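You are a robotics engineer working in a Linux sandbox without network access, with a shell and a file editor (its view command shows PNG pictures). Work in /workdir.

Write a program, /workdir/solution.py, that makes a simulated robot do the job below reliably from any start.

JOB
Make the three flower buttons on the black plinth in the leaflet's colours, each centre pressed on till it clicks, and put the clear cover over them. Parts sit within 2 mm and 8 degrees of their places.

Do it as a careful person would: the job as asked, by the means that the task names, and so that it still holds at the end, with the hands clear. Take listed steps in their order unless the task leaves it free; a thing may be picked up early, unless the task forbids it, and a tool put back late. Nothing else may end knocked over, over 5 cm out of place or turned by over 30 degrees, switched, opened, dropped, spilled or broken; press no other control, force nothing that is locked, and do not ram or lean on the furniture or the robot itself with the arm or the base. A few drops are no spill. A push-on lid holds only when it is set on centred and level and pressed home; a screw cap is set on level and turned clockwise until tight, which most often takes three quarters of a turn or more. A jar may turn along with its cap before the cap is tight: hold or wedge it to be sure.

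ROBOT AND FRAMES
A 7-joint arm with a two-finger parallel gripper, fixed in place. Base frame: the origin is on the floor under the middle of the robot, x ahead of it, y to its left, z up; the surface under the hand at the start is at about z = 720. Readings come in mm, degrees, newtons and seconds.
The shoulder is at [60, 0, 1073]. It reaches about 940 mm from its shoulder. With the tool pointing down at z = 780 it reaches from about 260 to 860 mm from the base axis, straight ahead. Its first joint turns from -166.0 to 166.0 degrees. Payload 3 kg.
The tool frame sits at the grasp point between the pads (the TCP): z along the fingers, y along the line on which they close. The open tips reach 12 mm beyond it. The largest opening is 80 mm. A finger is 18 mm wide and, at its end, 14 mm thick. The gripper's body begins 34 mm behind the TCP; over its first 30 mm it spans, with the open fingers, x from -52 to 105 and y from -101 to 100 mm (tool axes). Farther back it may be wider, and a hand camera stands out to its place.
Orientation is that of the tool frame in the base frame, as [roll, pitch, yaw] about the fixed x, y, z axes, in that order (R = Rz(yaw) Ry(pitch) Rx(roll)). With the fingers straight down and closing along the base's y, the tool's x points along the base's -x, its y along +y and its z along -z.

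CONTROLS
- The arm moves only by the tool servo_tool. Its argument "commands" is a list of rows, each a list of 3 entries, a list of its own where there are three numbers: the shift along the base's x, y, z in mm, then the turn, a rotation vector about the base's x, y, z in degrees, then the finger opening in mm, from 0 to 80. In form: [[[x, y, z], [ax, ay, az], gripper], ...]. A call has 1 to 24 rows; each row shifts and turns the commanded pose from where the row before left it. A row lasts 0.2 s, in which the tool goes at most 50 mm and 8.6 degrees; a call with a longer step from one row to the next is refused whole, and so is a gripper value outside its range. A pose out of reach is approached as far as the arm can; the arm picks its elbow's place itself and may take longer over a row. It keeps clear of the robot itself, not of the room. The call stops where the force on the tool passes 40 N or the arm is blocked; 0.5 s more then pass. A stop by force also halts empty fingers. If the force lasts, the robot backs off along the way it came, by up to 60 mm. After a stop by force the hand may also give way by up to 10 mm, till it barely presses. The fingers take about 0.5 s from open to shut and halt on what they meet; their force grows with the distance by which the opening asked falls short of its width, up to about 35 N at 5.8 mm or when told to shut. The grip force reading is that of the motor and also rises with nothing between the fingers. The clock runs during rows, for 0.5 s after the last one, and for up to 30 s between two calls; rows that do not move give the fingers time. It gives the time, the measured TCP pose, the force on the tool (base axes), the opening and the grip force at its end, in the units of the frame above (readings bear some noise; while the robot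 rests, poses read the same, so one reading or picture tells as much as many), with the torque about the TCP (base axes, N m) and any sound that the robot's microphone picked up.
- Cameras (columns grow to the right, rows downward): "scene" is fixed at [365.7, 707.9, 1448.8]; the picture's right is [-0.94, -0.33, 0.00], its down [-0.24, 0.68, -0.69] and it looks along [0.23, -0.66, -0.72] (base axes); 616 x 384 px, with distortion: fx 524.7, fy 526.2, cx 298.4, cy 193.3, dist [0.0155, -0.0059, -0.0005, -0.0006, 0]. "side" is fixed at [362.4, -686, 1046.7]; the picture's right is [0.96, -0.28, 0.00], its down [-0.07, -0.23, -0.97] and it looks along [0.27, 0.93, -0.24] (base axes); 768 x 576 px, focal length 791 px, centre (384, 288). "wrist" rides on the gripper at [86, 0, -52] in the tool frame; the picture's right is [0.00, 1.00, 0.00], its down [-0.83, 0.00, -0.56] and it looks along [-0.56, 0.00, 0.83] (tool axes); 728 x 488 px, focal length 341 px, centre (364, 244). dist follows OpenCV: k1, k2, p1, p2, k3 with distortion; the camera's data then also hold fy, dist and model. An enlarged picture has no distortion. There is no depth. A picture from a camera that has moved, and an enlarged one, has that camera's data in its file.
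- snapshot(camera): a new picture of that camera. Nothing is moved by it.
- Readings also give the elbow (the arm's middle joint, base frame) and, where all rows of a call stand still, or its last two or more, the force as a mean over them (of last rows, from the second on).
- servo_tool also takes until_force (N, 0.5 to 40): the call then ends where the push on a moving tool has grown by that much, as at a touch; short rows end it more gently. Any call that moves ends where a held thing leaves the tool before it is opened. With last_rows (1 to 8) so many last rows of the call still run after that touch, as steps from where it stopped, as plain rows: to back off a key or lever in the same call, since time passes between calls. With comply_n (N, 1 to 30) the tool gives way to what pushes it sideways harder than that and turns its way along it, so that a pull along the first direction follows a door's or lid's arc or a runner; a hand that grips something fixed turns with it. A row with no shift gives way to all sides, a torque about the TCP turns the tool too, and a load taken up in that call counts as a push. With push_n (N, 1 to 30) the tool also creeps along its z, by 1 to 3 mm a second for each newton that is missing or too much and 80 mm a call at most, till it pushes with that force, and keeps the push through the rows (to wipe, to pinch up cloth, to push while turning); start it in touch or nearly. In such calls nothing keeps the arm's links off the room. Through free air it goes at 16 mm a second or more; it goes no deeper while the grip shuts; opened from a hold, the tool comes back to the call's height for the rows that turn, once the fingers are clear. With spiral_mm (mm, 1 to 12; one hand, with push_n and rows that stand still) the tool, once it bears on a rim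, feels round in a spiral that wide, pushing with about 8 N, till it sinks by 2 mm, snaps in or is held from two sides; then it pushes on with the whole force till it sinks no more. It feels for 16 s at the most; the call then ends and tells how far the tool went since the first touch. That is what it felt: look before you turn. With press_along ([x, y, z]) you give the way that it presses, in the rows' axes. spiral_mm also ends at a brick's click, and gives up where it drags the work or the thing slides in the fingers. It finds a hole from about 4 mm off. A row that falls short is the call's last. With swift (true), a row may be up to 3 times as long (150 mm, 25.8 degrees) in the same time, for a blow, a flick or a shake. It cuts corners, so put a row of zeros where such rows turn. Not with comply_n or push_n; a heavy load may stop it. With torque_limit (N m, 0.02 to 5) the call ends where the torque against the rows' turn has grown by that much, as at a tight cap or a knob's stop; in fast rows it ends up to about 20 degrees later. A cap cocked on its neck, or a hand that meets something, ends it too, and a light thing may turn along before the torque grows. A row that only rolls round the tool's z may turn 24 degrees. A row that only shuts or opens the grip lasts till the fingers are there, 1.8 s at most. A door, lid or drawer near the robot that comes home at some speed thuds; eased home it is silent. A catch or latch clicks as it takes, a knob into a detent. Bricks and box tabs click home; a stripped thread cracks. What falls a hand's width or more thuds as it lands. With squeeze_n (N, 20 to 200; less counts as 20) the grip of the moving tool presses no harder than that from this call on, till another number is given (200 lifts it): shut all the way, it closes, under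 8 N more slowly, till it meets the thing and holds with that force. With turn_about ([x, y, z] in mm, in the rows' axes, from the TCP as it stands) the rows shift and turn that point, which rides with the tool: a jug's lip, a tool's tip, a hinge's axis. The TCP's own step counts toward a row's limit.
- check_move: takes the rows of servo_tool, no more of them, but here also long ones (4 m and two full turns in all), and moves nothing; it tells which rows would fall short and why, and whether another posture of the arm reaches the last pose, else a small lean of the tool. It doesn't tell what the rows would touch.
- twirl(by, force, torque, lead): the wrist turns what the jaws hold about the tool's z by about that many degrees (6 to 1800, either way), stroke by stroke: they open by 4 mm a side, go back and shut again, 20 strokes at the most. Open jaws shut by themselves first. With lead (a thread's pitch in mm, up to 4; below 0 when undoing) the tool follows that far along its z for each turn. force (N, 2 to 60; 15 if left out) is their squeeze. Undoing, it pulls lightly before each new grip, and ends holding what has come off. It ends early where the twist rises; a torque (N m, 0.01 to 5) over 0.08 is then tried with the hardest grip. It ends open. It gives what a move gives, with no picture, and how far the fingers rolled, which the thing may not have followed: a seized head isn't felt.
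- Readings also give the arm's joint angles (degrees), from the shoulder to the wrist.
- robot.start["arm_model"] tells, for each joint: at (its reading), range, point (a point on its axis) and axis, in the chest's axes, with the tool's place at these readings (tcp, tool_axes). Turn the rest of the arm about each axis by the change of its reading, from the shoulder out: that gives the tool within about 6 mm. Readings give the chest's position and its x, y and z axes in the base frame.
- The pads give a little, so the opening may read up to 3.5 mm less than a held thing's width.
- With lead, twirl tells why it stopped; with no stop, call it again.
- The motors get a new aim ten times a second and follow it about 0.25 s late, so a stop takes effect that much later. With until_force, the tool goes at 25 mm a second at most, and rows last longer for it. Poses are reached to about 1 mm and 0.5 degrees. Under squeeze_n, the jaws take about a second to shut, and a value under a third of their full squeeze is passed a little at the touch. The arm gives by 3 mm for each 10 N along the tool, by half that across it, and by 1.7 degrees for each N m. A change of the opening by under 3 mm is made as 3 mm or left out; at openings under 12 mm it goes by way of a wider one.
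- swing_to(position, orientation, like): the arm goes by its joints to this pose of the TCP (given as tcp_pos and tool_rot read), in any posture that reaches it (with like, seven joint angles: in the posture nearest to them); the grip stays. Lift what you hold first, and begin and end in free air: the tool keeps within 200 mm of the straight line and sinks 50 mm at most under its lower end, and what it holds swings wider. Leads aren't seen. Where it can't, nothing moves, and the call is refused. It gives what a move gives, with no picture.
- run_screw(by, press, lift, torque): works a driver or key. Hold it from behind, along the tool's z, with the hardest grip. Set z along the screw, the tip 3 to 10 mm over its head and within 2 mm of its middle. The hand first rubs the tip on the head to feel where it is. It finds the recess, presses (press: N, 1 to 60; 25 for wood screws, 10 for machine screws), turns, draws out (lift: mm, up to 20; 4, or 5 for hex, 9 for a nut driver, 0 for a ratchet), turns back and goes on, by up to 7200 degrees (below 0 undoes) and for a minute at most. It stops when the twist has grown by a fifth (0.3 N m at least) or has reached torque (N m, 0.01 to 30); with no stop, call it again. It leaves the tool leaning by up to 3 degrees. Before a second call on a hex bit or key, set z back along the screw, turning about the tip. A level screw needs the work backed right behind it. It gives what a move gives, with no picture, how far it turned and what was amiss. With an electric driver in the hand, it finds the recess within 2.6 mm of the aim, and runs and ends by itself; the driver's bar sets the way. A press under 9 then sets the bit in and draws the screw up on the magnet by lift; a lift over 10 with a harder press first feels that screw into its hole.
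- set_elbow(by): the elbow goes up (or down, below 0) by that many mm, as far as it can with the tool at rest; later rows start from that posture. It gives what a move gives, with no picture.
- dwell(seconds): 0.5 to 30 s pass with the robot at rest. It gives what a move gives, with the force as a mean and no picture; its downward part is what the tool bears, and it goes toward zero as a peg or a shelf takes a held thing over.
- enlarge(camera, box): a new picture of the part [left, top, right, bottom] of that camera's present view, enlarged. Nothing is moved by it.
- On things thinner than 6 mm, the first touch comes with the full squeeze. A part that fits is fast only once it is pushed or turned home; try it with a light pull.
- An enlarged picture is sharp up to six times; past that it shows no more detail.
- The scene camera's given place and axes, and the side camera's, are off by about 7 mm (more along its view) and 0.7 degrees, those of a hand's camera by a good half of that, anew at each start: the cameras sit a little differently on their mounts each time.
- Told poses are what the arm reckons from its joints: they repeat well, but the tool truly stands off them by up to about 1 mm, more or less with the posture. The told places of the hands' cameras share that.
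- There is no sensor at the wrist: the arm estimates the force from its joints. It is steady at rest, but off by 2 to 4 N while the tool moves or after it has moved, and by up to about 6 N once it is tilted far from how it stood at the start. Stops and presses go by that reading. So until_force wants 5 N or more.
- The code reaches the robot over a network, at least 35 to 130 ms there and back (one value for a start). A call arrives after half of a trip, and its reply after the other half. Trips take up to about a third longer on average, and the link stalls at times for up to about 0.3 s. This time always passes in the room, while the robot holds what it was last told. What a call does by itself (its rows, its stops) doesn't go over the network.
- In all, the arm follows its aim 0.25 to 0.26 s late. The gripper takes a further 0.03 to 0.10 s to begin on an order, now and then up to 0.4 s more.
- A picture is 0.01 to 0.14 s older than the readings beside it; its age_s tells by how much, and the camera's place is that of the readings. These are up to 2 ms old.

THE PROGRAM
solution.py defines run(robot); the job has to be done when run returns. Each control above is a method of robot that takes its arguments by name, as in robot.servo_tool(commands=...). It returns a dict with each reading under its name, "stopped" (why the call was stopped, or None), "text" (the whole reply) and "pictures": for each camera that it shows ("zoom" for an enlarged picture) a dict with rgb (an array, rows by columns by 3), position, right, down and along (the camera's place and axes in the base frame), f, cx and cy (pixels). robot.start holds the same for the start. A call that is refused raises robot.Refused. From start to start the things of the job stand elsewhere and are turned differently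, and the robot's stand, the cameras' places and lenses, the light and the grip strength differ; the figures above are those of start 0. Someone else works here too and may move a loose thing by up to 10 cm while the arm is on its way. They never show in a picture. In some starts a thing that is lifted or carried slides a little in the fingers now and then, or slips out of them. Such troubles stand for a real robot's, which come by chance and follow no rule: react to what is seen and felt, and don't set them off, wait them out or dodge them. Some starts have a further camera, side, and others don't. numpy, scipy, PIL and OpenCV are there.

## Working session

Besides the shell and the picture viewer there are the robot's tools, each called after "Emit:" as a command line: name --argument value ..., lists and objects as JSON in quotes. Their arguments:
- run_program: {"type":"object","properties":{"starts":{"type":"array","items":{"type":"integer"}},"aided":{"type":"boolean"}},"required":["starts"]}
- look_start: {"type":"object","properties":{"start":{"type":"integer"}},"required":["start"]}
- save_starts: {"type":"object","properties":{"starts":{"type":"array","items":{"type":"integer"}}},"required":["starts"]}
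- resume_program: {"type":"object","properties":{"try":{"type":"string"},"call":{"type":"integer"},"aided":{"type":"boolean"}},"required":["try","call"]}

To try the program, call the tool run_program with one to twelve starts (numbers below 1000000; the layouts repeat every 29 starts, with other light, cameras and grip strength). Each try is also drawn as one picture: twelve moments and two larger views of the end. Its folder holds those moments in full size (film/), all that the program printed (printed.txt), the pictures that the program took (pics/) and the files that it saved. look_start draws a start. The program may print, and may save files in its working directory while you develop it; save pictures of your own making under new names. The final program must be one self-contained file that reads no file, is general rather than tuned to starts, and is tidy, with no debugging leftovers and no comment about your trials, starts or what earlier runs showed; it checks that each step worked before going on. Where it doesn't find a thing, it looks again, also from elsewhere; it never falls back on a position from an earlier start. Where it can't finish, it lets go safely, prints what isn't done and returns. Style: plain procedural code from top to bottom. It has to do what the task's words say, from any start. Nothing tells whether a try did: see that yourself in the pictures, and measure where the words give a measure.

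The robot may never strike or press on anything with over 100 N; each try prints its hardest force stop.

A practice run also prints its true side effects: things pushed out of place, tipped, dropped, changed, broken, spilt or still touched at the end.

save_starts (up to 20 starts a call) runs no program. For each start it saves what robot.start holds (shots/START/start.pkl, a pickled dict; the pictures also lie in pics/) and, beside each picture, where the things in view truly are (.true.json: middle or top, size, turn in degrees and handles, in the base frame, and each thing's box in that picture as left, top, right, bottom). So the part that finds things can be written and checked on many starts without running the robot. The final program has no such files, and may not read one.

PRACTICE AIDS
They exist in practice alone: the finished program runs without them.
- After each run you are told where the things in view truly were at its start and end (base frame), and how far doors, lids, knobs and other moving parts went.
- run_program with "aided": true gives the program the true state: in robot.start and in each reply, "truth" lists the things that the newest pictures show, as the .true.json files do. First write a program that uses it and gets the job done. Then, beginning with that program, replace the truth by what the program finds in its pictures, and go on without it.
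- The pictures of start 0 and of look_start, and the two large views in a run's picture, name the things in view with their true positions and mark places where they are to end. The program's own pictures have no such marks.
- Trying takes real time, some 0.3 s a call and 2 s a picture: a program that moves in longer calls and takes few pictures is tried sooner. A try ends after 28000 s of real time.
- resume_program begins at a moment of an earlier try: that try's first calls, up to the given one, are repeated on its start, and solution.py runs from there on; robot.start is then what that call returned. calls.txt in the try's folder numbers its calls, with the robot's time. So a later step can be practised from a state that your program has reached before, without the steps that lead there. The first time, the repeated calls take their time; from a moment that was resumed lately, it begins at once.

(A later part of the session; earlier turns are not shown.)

Emit:
run_program --starts '[122,123,124,125,126,127,128,129,130,131,132,133]' --aided true

```text
start 122: the program ran to its end; ended at 451 s after 343 calls; force stops 0; side effects: none; picture: runs/064_start122/film.png
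truly, at the start (base frame, mm): sample plinth middle [198.0, 572.0, 733.0], turned 89.0 degrees; button back middle [443.0, 573.0, 730.0], turned 77.0 degrees; large orange petal ring middle [-32.0, 650.0, 742.0], turned 24.0 degrees; small white petal ring middle [0.0, 748.0, 742.0], turned 55.0 degrees; button back middle [408.0, 776.0, 730.0], turned -165.0 degrees; large pink petal ring middle [-63.0, 719.0, 742.0], turned 41.0 degrees; small yellow petal ring middle [61.0, 611.0, 742.0], turned 72.0 degrees; button back middle [333.0, 580.0, 730.0], turned -17.0 degrees; large green petal ring middle [-2.0, 583.0, 742.0], turned 58.0 degrees; small red petal ring middle [30.0, 679.0, 742.0], turned 89.0 degrees; clear cover middle [202.0, 773.0, 737.0], turned 5.0 degrees; button centre middle [281.0, 558.0, 725.0], turned -145.0 degrees; button centre middle [283.0, 451.0, 725.0], turned -37.0 degrees; button centre middle [350.0, 678.0, 725.0], turned 15.0 degrees
truly, at the end (base frame, mm): sample plinth middle [198.0, 572.0, 733.0], turned 89.0 degrees; button back middle [197.0, 573.0, 751.0], turned 95.0 degrees; large orange petal ring middle [198.0, 518.0, 751.0], turned 17.0 degrees; small white petal ring middle [197.0, 519.0, 754.0], turned 53.0 degrees; button back middle [199.0, 628.0, 751.0], turned -151.0 degrees; large pink petal ring middle [198.0, 573.0, 751.0], turned 16.0 degrees; small yellow petal ring middle [198.0, 574.0, 754.0], turned 53.0 degrees; button back middle [196.0, 518.0, 751.0], turned -8.0 degrees; large green petal ring middle [200.0, 629.0, 751.0], turned 89.0 degrees; small red petal ring middle [199.0, 629.0, 754.0], turned 125.0 degrees; clear cover middle [197.0, 572.0, 757.0], turned 89.0 degrees; button centre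 middle [197.0, 573.0, 761.0], turned -142.0 degrees; button centre middle [196.0, 518.0, 761.0], turned -31.0 degrees; button centre middle [199.0, 628.0, 761.0], turned 82.0 degrees; peg board middle [-3.0, 664.0, 733.0], turned 24.0 degrees; parts rail middle [395.0, 665.0, 729.0], turned 90.0 degrees

start 123: the program ran to its end; ended at 548 s after 383 calls; force stops 0; side effects: none; picture: runs/064_start123/film.png
truly, at the start (base frame, mm): sample plinth middle [558.0, 225.0, 733.0], turned 29.0 degrees; button back middle [733.0, -21.0, 730.0], turned 75.0 degrees; large orange petal ring middle [668.0, 471.0, 742.0], turned -105.0 degrees; small white petal ring middle [723.0, 385.0, 742.0], turned -74.0 degrees; button back middle [815.0, 94.0, 730.0], turned 168.0 degrees; large pink petal ring middle [741.0, 452.0, 742.0], turned -88.0 degrees; small yellow petal ring middle [578.0, 424.0, 742.0], turned -57.0 degrees; button back middle [550.0, 93.0, 730.0], turned 61.0 degrees; large green petal ring middle [596.0, 491.0, 742.0], turned -71.0 degrees; small red petal ring middle [651.0, 404.0, 742.0], turned -40.0 degrees; clear cover middle [736.0, 182.0, 737.0], turned -89.0 degrees; button centre middle [682.0, 11.0, 725.0], turned 135.0 degrees; button centre middle [801.0, -22.0, 725.0], turned 96.0 degrees; button centre middle [785.0, 45.0, 725.0], turned -7.0 degrees; green sieve middle [580.0, -107.0, 734.0], turned -81.0 degrees; orange sieve middle [580.0, -227.0, 734.0], turned -96.0 degrees
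truly, at the end (base frame, mm): sample plinth middle [558.0, 225.0, 733.0], turned 29.0 degrees; button back middle [557.0, 225.0, 751.0], turned 92.0 degrees; large orange petal ring middle [509.0, 197.0, 751.0], turned -115.0 degrees; small white petal ring middle [510.0, 197.0, 754.0], turned -79.0 degrees; button back middle [605.0, 252.0, 751.0], turned 168.0 degrees; large pink petal ring middle [556.0, 224.0, 751.0], turned -117.0 degrees; small yellow petal ring middle [557.0, 224.0, 754.0], turned -80.0 degrees; button back middle [510.0, 198.0, 751.0], turned 69.0 degrees; large green petal ring middle [604.0, 250.0, 751.0], turned -115.0 degrees; small red petal ring middle [605.0, 251.0, 754.0], turned -79.0 degrees; clear cover middle [557.0, 225.0, 757.0], turned -151.0 degrees; button centre middle [510.0, 198.0, 761.0], turned 65.0 degrees; button centre middle [557.0, 225.0, 761.0], turned 117.0 degrees; button centre middle [605.0, 252.0, 761.0], turned 10.0 degrees; parts rail middle [665.0, 55.0, 729.0], turned 0.0 degrees; peg board middle [659.0, 440.0, 733.0], turned -105.0 degrees

start 124: the program ran to its end; ended at 529 s after 402 calls; force stops 0; side effects: none; picture: runs/064_start124/film.png
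truly, at the start (base frame, mm): sample plinth middle [723.0, 123.0, 733.0], turned 89.0 degrees; button back middle [649.0, 45.0, 730.0], turned -76.0 degrees; large orange petal ring middle [717.0, 367.0, 742.0], turned -99.0 degrees; small white petal ring middle [780.0, 287.0, 742.0], turned -68.0 degrees; button back middle [633.0, 130.0, 730.0], turned 175.0 degrees; large pink petal ring middle [791.0, 356.0, 742.0], turned -82.0 degrees; small yellow petal ring middle [632.0, 311.0, 742.0], turned -51.0 degrees; button back middle [610.0, -58.0, 730.0], turned -49.0 degrees; large green petal ring middle [643.0, 380.0, 742.0], turned -65.0 degrees; small red petal ring middle [707.0, 299.0, 742.0], turned -34.0 degrees; clear cover middle [838.0, 137.0, 737.0], turned -109.0 degrees; button centre middle [852.0, 9.0, 725.0], turned 12.0 degrees; button centre middle [918.0, -41.0, 725.0], turned 3.0 degrees; button centre middle [536.0, -109.0, 725.0], turned 136.0 degrees; peg board middle [712.0, 335.0, 733.0], turned -99.0 degrees
truly, at the end (base frame, mm): sample plinth middle [723.0, 123.0, 733.0], turned 89.0 degrees; button back middle [722.0, 122.0, 751.0], turned -81.0 degrees; large orange petal ring middle [723.0, 66.0, 751.0], turned -54.0 degrees; small white petal ring middle [723.0, 67.0, 754.0], turned -19.0 degrees; button back middle [724.0, 178.0, 751.0], turned -178.0 degrees; large pink petal ring middle [723.0, 121.0, 751.0], turned -54.0 degrees; small yellow petal ring middle [723.0, 122.0, 754.0], turned -18.0 degrees; button back middle [722.0, 67.0, 751.0], turned -34.0 degrees; large green petal ring middle [725.0, 179.0, 751.0], turned 16.0 degrees; small red petal ring middle [724.0, 177.0, 754.0], turned -91.0 degrees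; clear cover middle [724.0, 122.0, 757.0], turned -91.0 degrees; button centre middle [722.0, 122.0, 761.0], turned -22.0 degrees; button centre middle [722.0, 67.0, 761.0], turned -166.0 degrees; button centre middle [724.0, 178.0, 761.0], turned 163.0 degrees; peg board middle [712.0, 335.0, 733.0], turned -99.0 degrees; parts rail middle [765.0, -45.0, 729.0], turned 0.0 degrees

start 125: the program ran to its end; ended at 496 s after 368 calls; force stops 0; side effects: none; picture: runs/064_start125/film.png
truly, at the start (base frame, mm): sample plinth middle [510.0, 114.0, 733.0], turned 170.0 degrees; button back middle [595.0, -91.0, 730.0], turned -7.0 degrees; large orange petal ring middle [555.0, 360.0, 742.0], turned -53.0 degrees; small white petal ring middle [657.0, 349.0, 742.0], turned -22.0 degrees; button back middle [760.0, -118.0, 730.0], turned -95.0 degrees; large pink petal ring middle [615.0, 405.0, 742.0], turned -36.0 degrees; small yellow petal ring middle [537.0, 260.0, 742.0], turned -5.0 degrees; button back middle [530.0, -41.0, 730.0], turned -30.0 degrees; large green petal ring middle [495.0, 316.0, 742.0], turned -19.0 degrees; small red petal ring middle [597.0, 305.0, 742.0], turned 12.0 degrees; clear cover middle [777.0, 167.0, 737.0], turned -90.0 degrees; button centre middle [664.0, 53.0, 725.0], turned -150.0 degrees; button centre middle [715.0, 7.0, 725.0], turned 147.0 degrees; button centre middle [806.0, -15.0, 725.0], turned 19.0 degrees; parts rail middle [665.0, -45.0, 729.0], turned 0.0 degrees; peg board middle [574.0, 334.0, 733.0], turned -53.0 degrees
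truly, at the end (base frame, mm): sample plinth middle [510.0, 114.0, 733.0], turned 170.0 degrees; button back middle [565.0, 105.0, 751.0], turned 82.0 degrees; large orange petal ring middle [565.0, 104.0, 751.0], turned -46.0 degrees; small white petal ring middle [565.0, 105.0, 754.0], turned -82.0 degrees; button back middle [510.0, 115.0, 751.0], turned -72.0 degrees; large pink petal ring middle [510.0, 114.0, 751.0], turned -46.0 degrees; small yellow petal ring middle [511.0, 115.0, 754.0], turned -10.0 degrees; button back middle [456.0, 124.0, 751.0], turned -11.0 degrees; large green petal ring middle [457.0, 123.0, 751.0], turned -47.0 degrees; small red petal ring middle [458.0, 124.0, 754.0], turned -11.0 degrees; clear cover middle [510.0, 114.0, 757.0], turned 170.0 degrees; button centre middle [456.0, 124.0, 761.0], turned -133.0 degrees; button centre middle [510.0, 115.0, 761.0], turned 95.0 degrees; button centre middle [565.0, 105.0, 761.0], turned 31.0 degrees; peg board middle [575.0, 333.0, 733.0], turned -53.0 degrees; parts rail middle [665.0, -45.0, 729.0], turned 0.0 degrees

start 126: the program ran to its end; ended at 524 s after 384 calls; force stops 0; side effects: none; picture: runs/064_start126/film.png
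truly, at the start (base frame, mm): sample plinth middle [634.0, 115.0, 733.0], turned -96.0 degrees; button back middle [807.0, 0.0, 730.0], turned 0.0 degrees; large orange petal ring middle [575.0, 373.0, 742.0], turned -77.0 degrees; small white petal ring middle [664.0, 323.0, 742.0], turned -46.0 degrees; button back middle [732.0, -82.0, 730.0], turned -83.0 degrees; large pink petal ring middle [648.0, 391.0, 742.0], turned -60.0 degrees; small yellow petal ring middle [519.0, 288.0, 742.0], turned -29.0 degrees; button back middle [511.0, 13.0, 730.0], turned 143.0 degrees; large green petal ring middle [503.0, 356.0, 742.0], turned -43.0 degrees; small red petal ring middle [592.0, 306.0, 742.0], turned -12.0 degrees; clear cover middle [761.0, 152.0, 737.0], turned -77.0 degrees; button centre middle [816.0, -146.0, 725.0], turned 70.0 degrees; button centre middle [549.0, 158.0, 725.0], turned 136.0 degrees; button centre middle [710.0, 13.0, 725.0], turned 129.0 degrees; peg board middle [583.0, 341.0, 733.0], turned -77.0 degrees
truly, at the end (base frame, mm): sample plinth middle [634.0, 115.0, 733.0], turned -96.0 degrees; button back middle [633.0, 115.0, 751.0], turned 13.0 degrees; large orange petal ring middle [638.0, 169.0, 751.0], turned -95.0 degrees; small white petal ring middle [640.0, 171.0, 754.0], turned 13.0 degrees; button back middle [628.0, 60.0, 751.0], turned 5.0 degrees; large pink petal ring middle [634.0, 114.0, 751.0], turned -24.0 degrees; small yellow petal ring middle [633.0, 115.0, 754.0], turned 12.0 degrees; button back middle [639.0, 170.0, 751.0], turned 160.0 degrees; large green petal ring middle [629.0, 59.0, 751.0], turned -24.0 degrees; small red petal ring middle [628.0, 60.0, 754.0], turned 12.0 degrees; clear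 cover middle [633.0, 114.0, 757.0], turned 84.0 degrees; button centre middle [639.0, 170.0, 761.0], turned 95.0 degrees; button centre middle [628.0, 60.0, 761.0], turned 133.0 degrees; button centre middle [633.0, 115.0, 761.0], turned 88.0 degrees; parts rail middle [665.0, -45.0, 729.0], turned 0.0 degrees; green sieve middle [580.0, -207.0, 734.0], turned -81.0 degrees

start 127: the program ran to its end; ended at 553 s after 411 calls; force stops 0; side effects: none; picture: runs/064_start127/film.png
truly, at the start (base frame, mm): sample plinth middle [467.0, -66.0, 733.0], turned 90.0 degrees; button back middle [523.0, -206.0, 730.0], turned 104.0 degrees; large orange petal ring middle [607.0, 188.0, 742.0], turned -128.0 degrees; small white petal ring middle [624.0, 87.0, 742.0], turned -97.0 degrees; button back middle [682.0, -170.0, 730.0], turned -17.0 degrees; large pink petal ring middle [666.0, 142.0, 742.0], turned -111.0 degrees; small yellow petal ring middle [505.0, 178.0, 742.0], turned -80.0 degrees; button back middle [647.0, 14.0, 730.0], turned 65.0 degrees; large green petal ring middle [548.0, 234.0, 742.0], turned -94.0 degrees; small red petal ring middle [565.0, 133.0, 742.0], turned -63.0 degrees; clear cover middle [771.0, 7.0, 737.0], turned -93.0 degrees; button centre middle [658.0, -69.0, 725.0], turned 131.0 degrees; button centre middle [779.0, -209.0, 725.0], turned -63.0 degrees; button centre middle [653.0, -23.0, 725.0], turned -97.0 degrees; green sieve middle [580.0, -307.0, 734.0], turned -81.0 degrees; orange sieve middle [580.0, -427.0, 734.0], turned -96.0 degrees
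truly, at the end (base frame, mm): sample plinth middle [467.0, -66.0, 733.0], turned 90.0 degrees; button back middle [468.0, -121.0, 751.0], turned 114.0 degrees; large orange petal ring middle [467.0, -121.0, 751.0], turned 163.0 degrees; small white petal ring middle [467.0, -122.0, 754.0], turned -161.0 degrees; button back middle [467.0, -66.0, 751.0], turned 67.0 degrees; large pink petal ring middle [467.0, -66.0, 751.0], turned 164.0 degrees; small yellow petal ring middle [467.0, -66.0, 754.0], turned -162.0 degrees; button back middle [467.0, -11.0, 751.0], turned -23.0 degrees; large green petal ring middle [466.0, -10.0, 751.0], turned 163.0 degrees; small red petal ring middle [466.0, -11.0, 754.0], turned -161.0 degrees; clear cover middle [468.0, -65.0, 757.0], turned 90.0 degrees; button centre middle [467.0, -11.0, 761.0], turned 139.0 degrees; button centre middle [468.0, -121.0, 761.0], turned -122.0 degrees; button centre middle [467.0, -66.0, 761.0], turned -61.0 degrees; peg board middle [586.0, 163.0, 733.0], turned -127.0 degrees; parts rail middle [722.0, -140.0, 729.0], turned -2.0 degrees

start 128: the program ran to its end; ended at 454 s after 341 calls; force stops 0; side effects: none; picture: runs/064_start128/film.png
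truly, at the start (base frame, mm): sample plinth middle [652.0, 124.0, 733.0], turned -86.0 degrees; button back middle [527.0, -23.0, 730.0], turned -112.0 degrees; large orange petal ring middle [653.0, 389.0, 742.0], turned -91.0 degrees; small white petal ring middle [728.0, 318.0, 742.0], turned -60.0 degrees; button back middle [798.0, -12.0, 730.0], turned 161.0 degrees; large pink petal ring middle [729.0, 388.0, 742.0], turned -74.0 degrees; small yellow petal ring middle [578.0, 320.0, 742.0], turned -43.0 degrees; button back middle [576.0, 101.0, 730.0], turned 71.0 degrees; large green petal ring middle [579.0, 390.0, 742.0], turned -57.0 degrees; small red petal ring middle [653.0, 320.0, 742.0], turned -26.0 degrees; clear cover middle [765.0, 112.0, 737.0], turned -97.0 degrees; button centre middle [736.0, -98.0, 725.0], turned 137.0 degrees; button centre middle [497.0, 122.0, 725.0], turned -173.0 degrees; button centre middle [506.0, 18.0, 725.0], turned -169.0 degrees; green sieve middle [580.0, -207.0, 734.0], turned -81.0 degrees; parts rail middle [665.0, -45.0, 729.0], turned 0.0 degrees
truly, at the end (base frame, mm): sample plinth middle [652.0, 124.0, 733.0], turned -86.0 degrees; button back middle [649.0, 179.0, 751.0], turned -96.0 degrees; large orange petal ring middle [649.0, 178.0, 751.0], turned -86.0 degrees; small white petal ring middle [650.0, 179.0, 754.0], turned 22.0 degrees; button back middle [656.0, 69.0, 751.0], turned 159.0 degrees; large pink petal ring middle [654.0, 124.0, 751.0], turned -14.0 degrees; small yellow petal ring middle [654.0, 125.0, 754.0], turned 22.0 degrees; button back middle [653.0, 124.0, 751.0], turned 69.0 degrees; large green petal ring middle [657.0, 68.0, 751.0], turned -14.0 degrees; small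 red petal ring middle [657.0, 69.0, 754.0], turned 22.0 degrees; clear cover middle [653.0, 125.0, 757.0], turned -86.0 degrees; button centre middle [649.0, 179.0, 761.0], turned -140.0 degrees; button centre middle [656.0, 69.0, 761.0], turned 179.0 degrees; button centre middle [653.0, 124.0, 761.0], turned -142.0 degrees; parts rail middle [665.0, -45.0, 729.0], turned 0.0 degrees; green sieve middle [580.0, -207.0, 734.0], turned -81.0 degrees

start 129: the program ran to its end; ended at 496 s after 352 calls; force stops 0; side effects: none; picture: runs/064_start129/film.png
truly, at the start (base frame, mm): sample plinth middle [723.0, 70.0, 733.0], turned -88.0 degrees; button back middle [894.0, -100.0, 730.0], turned -88.0 degrees; large orange petal ring middle [741.0, 333.0, 742.0], turned -89.0 degrees; small white petal ring middle [817.0, 265.0, 742.0], turned -58.0 degrees; button back middle [642.0, 202.0, 730.0], turned 130.0 degrees; large pink petal ring middle [816.0, 335.0, 742.0], turned -72.0 degrees; small yellow petal ring middle [668.0, 263.0, 742.0], turned -41.0 degrees; button back middle [767.0, -167.0, 730.0], turned -138.0 degrees; large green petal ring middle [667.0, 333.0, 742.0], turned -55.0 degrees; small red petal ring middle [743.0, 264.0, 742.0], turned -24.0 degrees; clear cover middle [853.0, 96.0, 737.0], turned -73.0 degrees; button centre middle [852.0, -40.0, 725.0], turned -73.0 degrees; button centre middle [600.0, -153.0, 725.0], turned 48.0 degrees; button centre middle [614.0, -14.0, 725.0], turned -135.0 degrees; peg board middle [741.0, 301.0, 733.0], turned -89.0 degrees
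truly, at the end (base frame, mm): sample plinth middle [723.0, 70.0, 733.0], turned -88.0 degrees; button back middle [724.0, 15.0, 751.0], turned -65.0 degrees; large orange petal ring middle [721.0, 124.0, 751.0], turned -88.0 degrees; small white petal ring middle [722.0, 125.0, 754.0], turned 20.0 degrees; button back middle [721.0, 125.0, 751.0], turned 123.0 degrees; large pink petal ring middle [724.0, 69.0, 751.0], turned -15.0 degrees; small yellow petal ring middle [723.0, 69.0, 754.0], turned 21.0 degrees; button back middle [723.0, 69.0, 751.0], turned -123.0 degrees; large green petal ring middle [723.0, 15.0, 751.0], turned -162.0 degrees; small red petal ring middle [723.0, 14.0, 754.0], turned -126.0 degrees; clear cover middle [722.0, 70.0, 757.0], turned 92.0 degrees; button centre middle [721.0, 125.0, 761.0], turned -108.0 degrees; button centre middle [723.0, 69.0, 761.0], turned 69.0 degrees; button centre middle [724.0, 15.0, 761.0], turned -132.0 degrees; parts rail middle [765.0, -95.0, 729.0], turned 0.0 degrees; green sieve middle [680.0, -257.0, 734.0], turned -81.0 degrees

start 130: the program ran to its end; ended at 811 s after 520 calls; force stops 0; side effects: none; picture: runs/064_start130/film.png
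truly, at the start (base frame, mm): sample plinth middle [548.0, 114.0, 733.0], turned 3.0 degrees; button back middle [658.0, -53.0, 730.0], turned 89.0 degrees; large orange petal ring middle [706.0, 363.0, 742.0], turned -128.0 degrees; small white petal ring middle [722.0, 262.0, 742.0], turned -97.0 degrees; button back middle [581.0, 16.0, 730.0], turned 133.0 degrees; large pink petal ring middle [765.0, 317.0, 742.0], turned -111.0 degrees; small yellow petal ring middle [605.0, 354.0, 742.0], turned -80.0 degrees; button back middle [729.0, 53.0, 730.0], turned -14.0 degrees; large green petal ring middle [648.0, 409.0, 742.0], turned -94.0 degrees; small red petal ring middle [664.0, 308.0, 742.0], turned -63.0 degrees; clear cover middle [852.0, 107.0, 737.0], turned -90.0 degrees; button centre middle [697.0, -76.0, 725.0], turned 164.0 degrees; button centre middle [739.0, 165.0, 725.0], turned -179.0 degrees; button centre middle [796.0, 90.0, 725.0], turned 145.0 degrees
truly, at the end (base frame, mm): sample plinth middle [548.0, 114.0, 733.0], turned 3.0 degrees; button back middle [548.0, 114.0, 751.0], turned 111.0 degrees; large orange petal ring middle [491.0, 110.0, 751.0], turned -142.0 degrees; small white petal ring middle [492.0, 110.0, 754.0], turned -106.0 degrees; button back middle [492.0, 111.0, 751.0], turned 130.0 degrees; large pink petal ring middle [547.0, 113.0, 751.0], turned -141.0 degrees; small yellow petal ring middle [548.0, 113.0, 754.0], turned -105.0 degrees; button back middle [602.0, 117.0, 751.0], turned 81.0 degrees; large green petal ring middle [601.0, 117.0, 751.0], turned -145.0 degrees; small red petal ring middle [602.0, 118.0, 754.0], turned 107.0 degrees; clear cover middle [547.0, 115.0, 757.0], turned -177.0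 degrees; button centre middle [602.0, 117.0, 761.0], turned -96.0 degrees; button centre middle [492.0, 111.0, 761.0], turned -178.0 degrees; button centre middle [548.0, 114.0, 761.0], turned 153.0 degrees; parts rail middle [708.0, 4.0, 729.0], turned 1.0 degrees; green sieve middle [630.0, -157.0, 734.0], turned -81.0 degrees

start 131: the program ran to its end; ended at 447 s after 340 calls; force stops 0; side effects: none; picture: runs/064_start131/film.png
truly, at the start (base frame, mm): sample plinth middle [709.0, -8.0, 733.0], turned -93.0 degrees; button back middle [840.0, 18.0, 730.0], turned -171.0 degrees; large orange petal ring middle [734.0, 237.0, 742.0], turned -83.0 degrees; small white petal ring middle [818.0, 177.0, 742.0], turned -52.0 degrees; button back middle [809.0, -193.0, 730.0], turned -170.0 degrees; large pink petal ring middle [809.0, 246.0, 742.0], turned -66.0 degrees; small yellow petal ring middle [669.0, 159.0, 742.0], turned -35.0 degrees; button back middle [856.0, -102.0, 730.0], turned 114.0 degrees; large green petal ring middle [661.0, 228.0, 742.0], turned -49.0 degrees; small red petal ring middle [744.0, 168.0, 742.0], turned -18.0 degrees; clear cover middle [540.0, -29.0, 737.0], turned -77.0 degrees; button centre middle [466.0, -103.0, 725.0], turned -65.0 degrees; button centre middle [628.0, -194.0, 725.0], turned -65.0 degrees; button centre middle [549.0, -182.0, 725.0], turned -46.0 degrees; parts rail middle [715.0, -145.0, 729.0], turned 0.0 degrees; green sieve middle [630.0, -307.0, 734.0], turned -81.0 degrees
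truly, at the end (base frame, mm): sample plinth middle [709.0, -8.0, 733.0], turned -93.0 degrees; button back middle [705.0, -63.0, 751.0], turned 179.0 degrees; large orange petal ring middle [713.0, 47.0, 751.0], turned -20.0 degrees; small white petal ring middle [713.0, 48.0, 754.0], turned 16.0 degrees; button back middle [712.0, 47.0, 751.0], turned -126.0 degrees; large pink petal ring middle [710.0, -8.0, 751.0], turned -22.0 degrees; small yellow petal ring middle [710.0, -8.0, 754.0], turned 15.0 degrees; button back middle [709.0, -8.0, 751.0], turned 117.0 degrees; large green petal ring middle [706.0, -62.0, 751.0], turned 52.0 degrees; small red petal ring middle [706.0, -62.0, 754.0], turned 15.0 degrees; clear cover middle [708.0, -9.0, 757.0], turned 87.0 degrees; button centre middle [705.0, -63.0, 761.0], turned -57.0 degrees; button centre middle [709.0, -8.0, 761.0], turned -100.0 degrees; button centre middle [712.0, 47.0, 761.0], turned -19.0 degrees; parts rail middle [715.0, -145.0, 729.0], turned 0.0 degrees; green sieve middle [630.0, -307.0, 734.0], turned -81.0 degrees

start 132: the program ran to its end; ended at 501 s after 371 calls; force stops 0; side effects: none; picture: runs/064_start132/film.png
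truly, at the start (base frame, mm): sample plinth middle [676.0, 74.0, 733.0], turned -95.0 degrees; button back middle [825.0, -225.0, 730.0], turned -102.0 degrees; large orange petal ring middle [706.0, 314.0, 742.0], turned -102.0 degrees; small white petal ring middle [765.0, 230.0, 742.0], turned -71.0 degrees; button back middle [648.0, -136.0, 730.0], turned -114.0 degrees; large pink petal ring middle [780.0, 298.0, 742.0], turned -85.0 degrees; small yellow petal ring middle [619.0, 262.0, 742.0], turned -54.0 degrees; button back middle [596.0, 12.0, 730.0], turned 173.0 degrees; large green petal ring middle [634.0, 330.0, 742.0], turned -68.0 degrees; small red petal ring middle [692.0, 246.0, 742.0], turned -37.0 degrees; clear cover middle [798.0, 90.0, 737.0], turned -108.0 degrees; button centre middle [810.0, -152.0, 725.0], turned -136.0 degrees; button centre middle [845.0, -73.0, 725.0], turned -50.0 degrees; button centre middle [650.0, -179.0, 725.0], turned -102.0 degrees
truly, at the end (base frame, mm): sample plinth middle [676.0, 74.0, 733.0], turned -95.0 degrees; button back middle [671.0, 19.0, 751.0], turned -82.0 degrees; large orange petal ring middle [681.0, 127.0, 751.0], turned -96.0 degrees; small white petal ring middle [682.0, 129.0, 754.0], turned 12.0 degrees; button back middle [681.0, 129.0, 751.0], turned -36.0 degrees; large pink petal ring middle [676.0, 73.0, 751.0], turned -23.0 degrees; small yellow petal ring middle [677.0, 74.0, 754.0], turned 14.0 degrees; button back middle [676.0, 74.0, 751.0], turned 173.0 degrees; large green petal ring middle [672.0, 18.0, 751.0], turned -24.0 degrees; small red petal ring middle [672.0, 20.0, 754.0], turned 12.0 degrees; clear cover middle [676.0, 74.0, 757.0], turned -95.0 degrees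; button centre middle [676.0, 74.0, 761.0], turned -113.0 degrees; button centre middle [681.0, 129.0, 761.0], turned -36.0 degrees; button centre middle [671.0, 19.0, 761.0], turned -35.0 degrees; parts rail middle [715.0, -95.0, 729.0], turned 0.0 degrees; green sieve middle [630.0, -257.0, 734.0], turned -81.0 degrees

start 133: the program ran to its end; ended at 619 s after 399 calls; force stops 0; side effects: none; picture: runs/064_start133/film.png
truly, at the start (base frame, mm): sample plinth middle [580.0, 144.0, 733.0], turned 44.0 degrees; button back middle [635.0, -38.0, 730.0], turned -121.0 degrees; large orange petal ring middle [585.0, 395.0, 742.0], turned -106.0 degrees; small white petal ring middle [638.0, 308.0, 742.0], turned -75.0 degrees; button back middle [797.0, -108.0, 730.0], turned -18.0 degrees; large pink petal ring middle [657.0, 374.0, 742.0], turned -89.0 degrees; small yellow petal ring middle [494.0, 349.0, 742.0], turned -58.0 degrees; button back middle [782.0, 32.0, 730.0], turned 141.0 degrees; large green petal ring middle [513.0, 416.0, 742.0], turned -72.0 degrees; small red petal ring middle [566.0, 329.0, 742.0], turned -41.0 degrees; clear cover middle [746.0, 231.0, 737.0], turned -91.0 degrees; button centre middle [709.0, -39.0, 725.0], turned -39.0 degrees; button centre middle [408.0, 62.0, 725.0], turned -53.0 degrees; button centre middle [537.0, -61.0, 725.0], turned 174.0 degrees; peg board middle [576.0, 364.0, 733.0], turned -106.0 degrees; parts rail middle [665.0, 5.0, 729.0], turned 0.0 degrees
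truly, at the end (base frame, mm): sample plinth middle [580.0, 144.0, 733.0], turned 44.0 degrees; button back middle [540.0, 105.0, 751.0], turned -24.0 degrees; large orange petal ring middle [540.0, 103.0, 751.0], turned -100.0 degrees; small white petal ring middle [540.0, 104.0, 754.0], turned -64.0 degrees; button back middle [619.0, 182.0, 751.0], turned 13.0 degrees; large pink petal ring middle [579.0, 142.0, 751.0], turned -100.0 degrees; small yellow petal ring middle [579.0, 143.0, 754.0], turned -64.0 degrees; button back middle [579.0, 144.0, 751.0], turned 149.0 degrees; large green petal ring middle [619.0, 180.0, 751.0], turned -100.0 degrees; small red petal ring middle [620.0, 182.0, 754.0], turned 8.0 degrees; clear cover middle [580.0, 143.0, 757.0], turned -136.0 degrees; button centre middle [579.0, 144.0, 761.0], turned 59.0 degrees; button centre middle [540.0, 105.0, 761.0], turned -48.0 degrees; button centre middle [619.0, 182.0, 761.0], turned -168.0 degrees; parts rail middle [665.0, 5.0, 729.0], turned 0.0 degrees; peg board middle [576.0, 364.0, 733.0], turned -106.0 degrees
```

```bash
cd /workdir/dev && python3 sm.py 064 | cut -c1-220; for d in ../runs/064*; do grep -h "touch " $d/log.txt | awk '{printf "%s ", $4}'; echo -n "| "; done
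```

```text
064_start122 L6 done 13 cpu 55 t451 snaps3 OK13 y1 | 296:draw 300:pick-cover 328:DOWN
064_start123 L7 done 13 cpu 92 t548 snaps3 OK13 y2 | 132:ins-large 320:SLIP 322:place-cover 335:S+ 364:DOWN
064_start124 L8 done 13 cpu 59 t529 snaps3 OK13 y1 | 129:ins-large 165:ins-large 179:ins-large 189:STOP 387:DOWN
064_start125 L9 done 13 cpu 55 t495 snaps3 OK13 y1 | 320:draw 324:pick-cover 353:DOWN
064_start126 L10 done 13 cpu 70 t524 snaps3 OK13 y1 | 316:INSP-cover 330:surv 334:draw 338:pick-cover 369:DOWN
064_start127 L11 done 13 cpu 58 t553 snaps3 OK13 y2 | 254:ins-centre 301:ins-centre 358:draw 362:pick-cover 396:DOWN
064_start128 L12 done 13 cpu 56 t454 snaps3 OK13 y0 | 326:DOWN
064_start129 L13 done 13 cpu 57 t496 snaps3 OK13 y2 | 301:draw 305:pick-cover 337:DOWN
064_start130 L14 done 13 cpu 154 t810 snaps5 OK13 y4 | 191:SLIP 193:place-small 207:S+ 223:TURN 238:S+ 251:TURN 267:S+ 325:pick-centre 328:INSP-centre 342:surv 362:ins-centre 375:ins-centre 389:pop 390:place-centre 403:S
064_start131 L15 done 13 cpu 55 t447 snaps3 OK13 y1 | 325:DOWN
064_start132 L16 done 13 cpu 55 t501 snaps3 OK13 y1 | 356:DOWN
064_start133 L17 done 13 cpu 127 t619 snaps3 OK13 y0 | 175:SLIP 177:place-small 191:S+ 196:pick-small 211:S+ 215:DRAG 230:S+ 374:DOWN
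-1.2 -1.5 -1.4 | -1.0 -1.1 -1.0 | -1.8 -1.6 -1.6 | -0.7 -0.7 -0.6 | -1.3 -1.5 -1.5 | -1.0 -1.1 -1.1 | -1.4 -1.3 -1.4 | -1.1 -1.0 -1.1 | 1.6 -1.3 -1.3 -1.4 | -1.6 -1.2 -1.3 | -0.8 -1.0 -1.0 | -1.1 -1.0 -1.2 | 
```

```bash
cd /workdir/dev && cat build.sh && ./build.sh final && wc -l ../solution.py && awk 'length>140' ../solution.py | wc -l && python3 -m pyflakes ../solution.py 2>&1 | head; sed -n 1,120p ../solution.py
```

```text
#!/bin/bash
cd /workdir/dev
case $1 in
 aided) cat p1_*.py p2_*.py p3_*.py aided.py p5_*.py debug.py > ../solution.py;;
 debug) cat p[1-5]_*.py debug.py > ../solution.py;;
 final) cat p[1-5]_*.py > ../solution.py;;
esac
[ -n "$2" ] && cat $2 >> ../solution.py
python3 -m py_compile ../solution.py && wc -l ../solution.py
1915 ../solution.py
1915 ../solution.py
0
python3.13: No module named pyflakes
"""Make three flower buttons on the plinth as the leaflet shows and put the clear cover over them.

Lengths are in mm and angles in degrees. A pose is a 4 x 4 matrix into the base frame.
"""
import re
from itertools import combinations, product

import cv2
import numpy as np
from scipy import fft
from scipy.ndimage import distance_transform_edt, gaussian_filter1d
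from scipy.optimize import least_squares
from scipy.spatial.transform import Rotation

TABLE = 720.0

# The leaflet's steps in their order: kind of part, colour and seat.
STEPS = ([("back", None, seat) for seat in range(3)]
         + [("large", colour, seat) for seat, colour in enumerate(("orange", "pink", "green"))]
         + [("small", colour, seat) for seat, colour in enumerate(("white", "yellow", "red"))]
         + [("centre", None, seat) for seat in range(3)] + [("cover", None, 1)])

# The plinth's frame: origin in the mouth of the middle hole, x along the row, the label on the -y side.
PLINTH_TOP = 27.0
SEATS = (-55.0, 0.0, 55.0)
STEP = (83.5, 24.5, 6.0)
BASE = (100.0, 40.0)
HOLE_RADIUS = 5.6

# A back's origin is the middle of its disc's upper face, a ring's its middle (a petal along x),
# a centre's the middle of its underside and the cover's the middle of its top.
DISC_RADIUS, POST_RADIUS, POST_HEIGHT, BACK_FOOT = 12.0, 3.5, 11.0, 9.0
DISC_PROFILE, SHANK_PROFILE = ((12.0, 0.0), (12.0, -2.0), (11.0, -3.0)), ((4.8, -3.0), (4.8, -7.5), (3.3, -9.0))
POST_PROFILE = ((3.5, 0.0), (3.5, 9.3), (2.5, 11.0))
TIPPED = 38.0
IVORY = (0.006, 0.035)
HUES = {"large": {"orange": 45.0, "pink": -25.0, "green": 160.0}, "small": {"yellow": 80.0, "red": 0.0}}
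PETALS = {"large": (12.35, 8.65), "small": (8.9, 6.1)}
RING_ON_PEG = 22.2
CENTRE_PROFILE = ((7.5, 0.0), (7.5, 6.0), (7.3, 7.24), (6.74, 8.35), (5.85, 9.24), (4.74, 9.8), (3.5, 10.0))
SOCKET_RADIUS = 4.4
COVER, ROUNDING, WALL = (87.5, 28.5, 34.0), 2.5, 3.0
LEAFLET_LEAN, LEAFLET_HALF = 30.0, 210

# The height of each part's origin over the plinth's when it is seated.
SEATED = {"back": 3.0, "large": 4.5, "small": 7.5, "centre": 9.0, "cover": 28.0}

# Per kind its solids: half length and half width (no width where it is round), bottom and top.
SOLIDS = {"back": [(DISC_RADIUS, 0, -2, 0), (POST_RADIUS, 0, 0, POST_HEIGHT), (4.8, 0, -BACK_FOOT, -2)],
          "large": [(21, 0, -1.5, 1.5)], "small": [(15, 0, -1.5, 1.5)], "centre": [(7.5, 0, 0, 10)],
          "cover": [(COVER[0], COVER[1], -COVER[2], 0)],
          "plinth": [(BASE[0], BASE[1], -PLINTH_TOP, -STEP[2]), (STEP[0], STEP[1], -STEP[2], 0)]}

TIP = 12.0
FINGER_EDGES = (((9, 40, -5.9), (9, 48, -5.9)), ((9, 40, 9), (9, 54, 9)), ((9, 49.2, -6), (9, 49.2, 9)),
                ((9, 54.15, -6), (9, 54.15, 9)), ((-9, 40, -6), (-9, 47.5, -6)), ((9, 39.9, -6), (2.5, 39.9, -6)),
                ((-2.5, 39.9, -6), (-9, 39.9, -6)), ((9, 55.6, -6), (9, 66.6, -22)), ((9, 48, -6), (9, 58.5, -22)))
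SHOULDER = np.array([60.0, 0.0, 1073.0])

state = {}


# ---------------------------------------------------------------- geometry

def shift(x=0.0, y=0.0, z=0.0):
    pose = np.eye(4)
    pose[:3, 3] = x, y, z
    return pose


def turn(x=0.0, y=0.0, z=0.0):
    """The pose of a rotation vector."""
    pose = np.eye(4)
    pose[:3, :3] = Rotation.from_rotvec([x, y, z], degrees=True).as_matrix()
    return pose


def inverse(pose):
    return np.linalg.inv(pose)


def apply(pose, points):
    return np.asarray(points, float) @ pose[:3, :3].T + pose[:3, 3]


def nudged(pose, change):
    """The pose shifted by change[:3] and turned about its own origin by change[3:], in base axes."""
    result = turn(*change[3:]) @ pose
    result[:3, 3] = pose[:3, 3] + change[:3]
    return result


def difference(start, end):
    """The change that nudges one pose into another."""
    rotation = Rotation.from_matrix(end[:3, :3] @ start[:3, :3].T).as_rotvec(degrees=True)
    return np.r_[end[:3, 3] - start[:3, 3], rotation]


def direction(angle):
    angle = np.radians(angle)
    return np.stack([np.cos(angle), np.sin(angle), np.zeros_like(angle)], -1)


def bearing(vector):
    return float(np.degrees(np.arctan2(vector[1], vector[0])))


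def wrapped(angle, period=360.0):
    return (angle + period / 2) % period - period / 2


def unit(vectors):
    return vectors / (np.linalg.norm(vectors, axis=-1, keepdims=True) + 1e-12)


def apart(a, b):
    """The level distance between two poses."""
    return float(np.linalg.norm(a[:2, 3] - b[:2, 3]))
```

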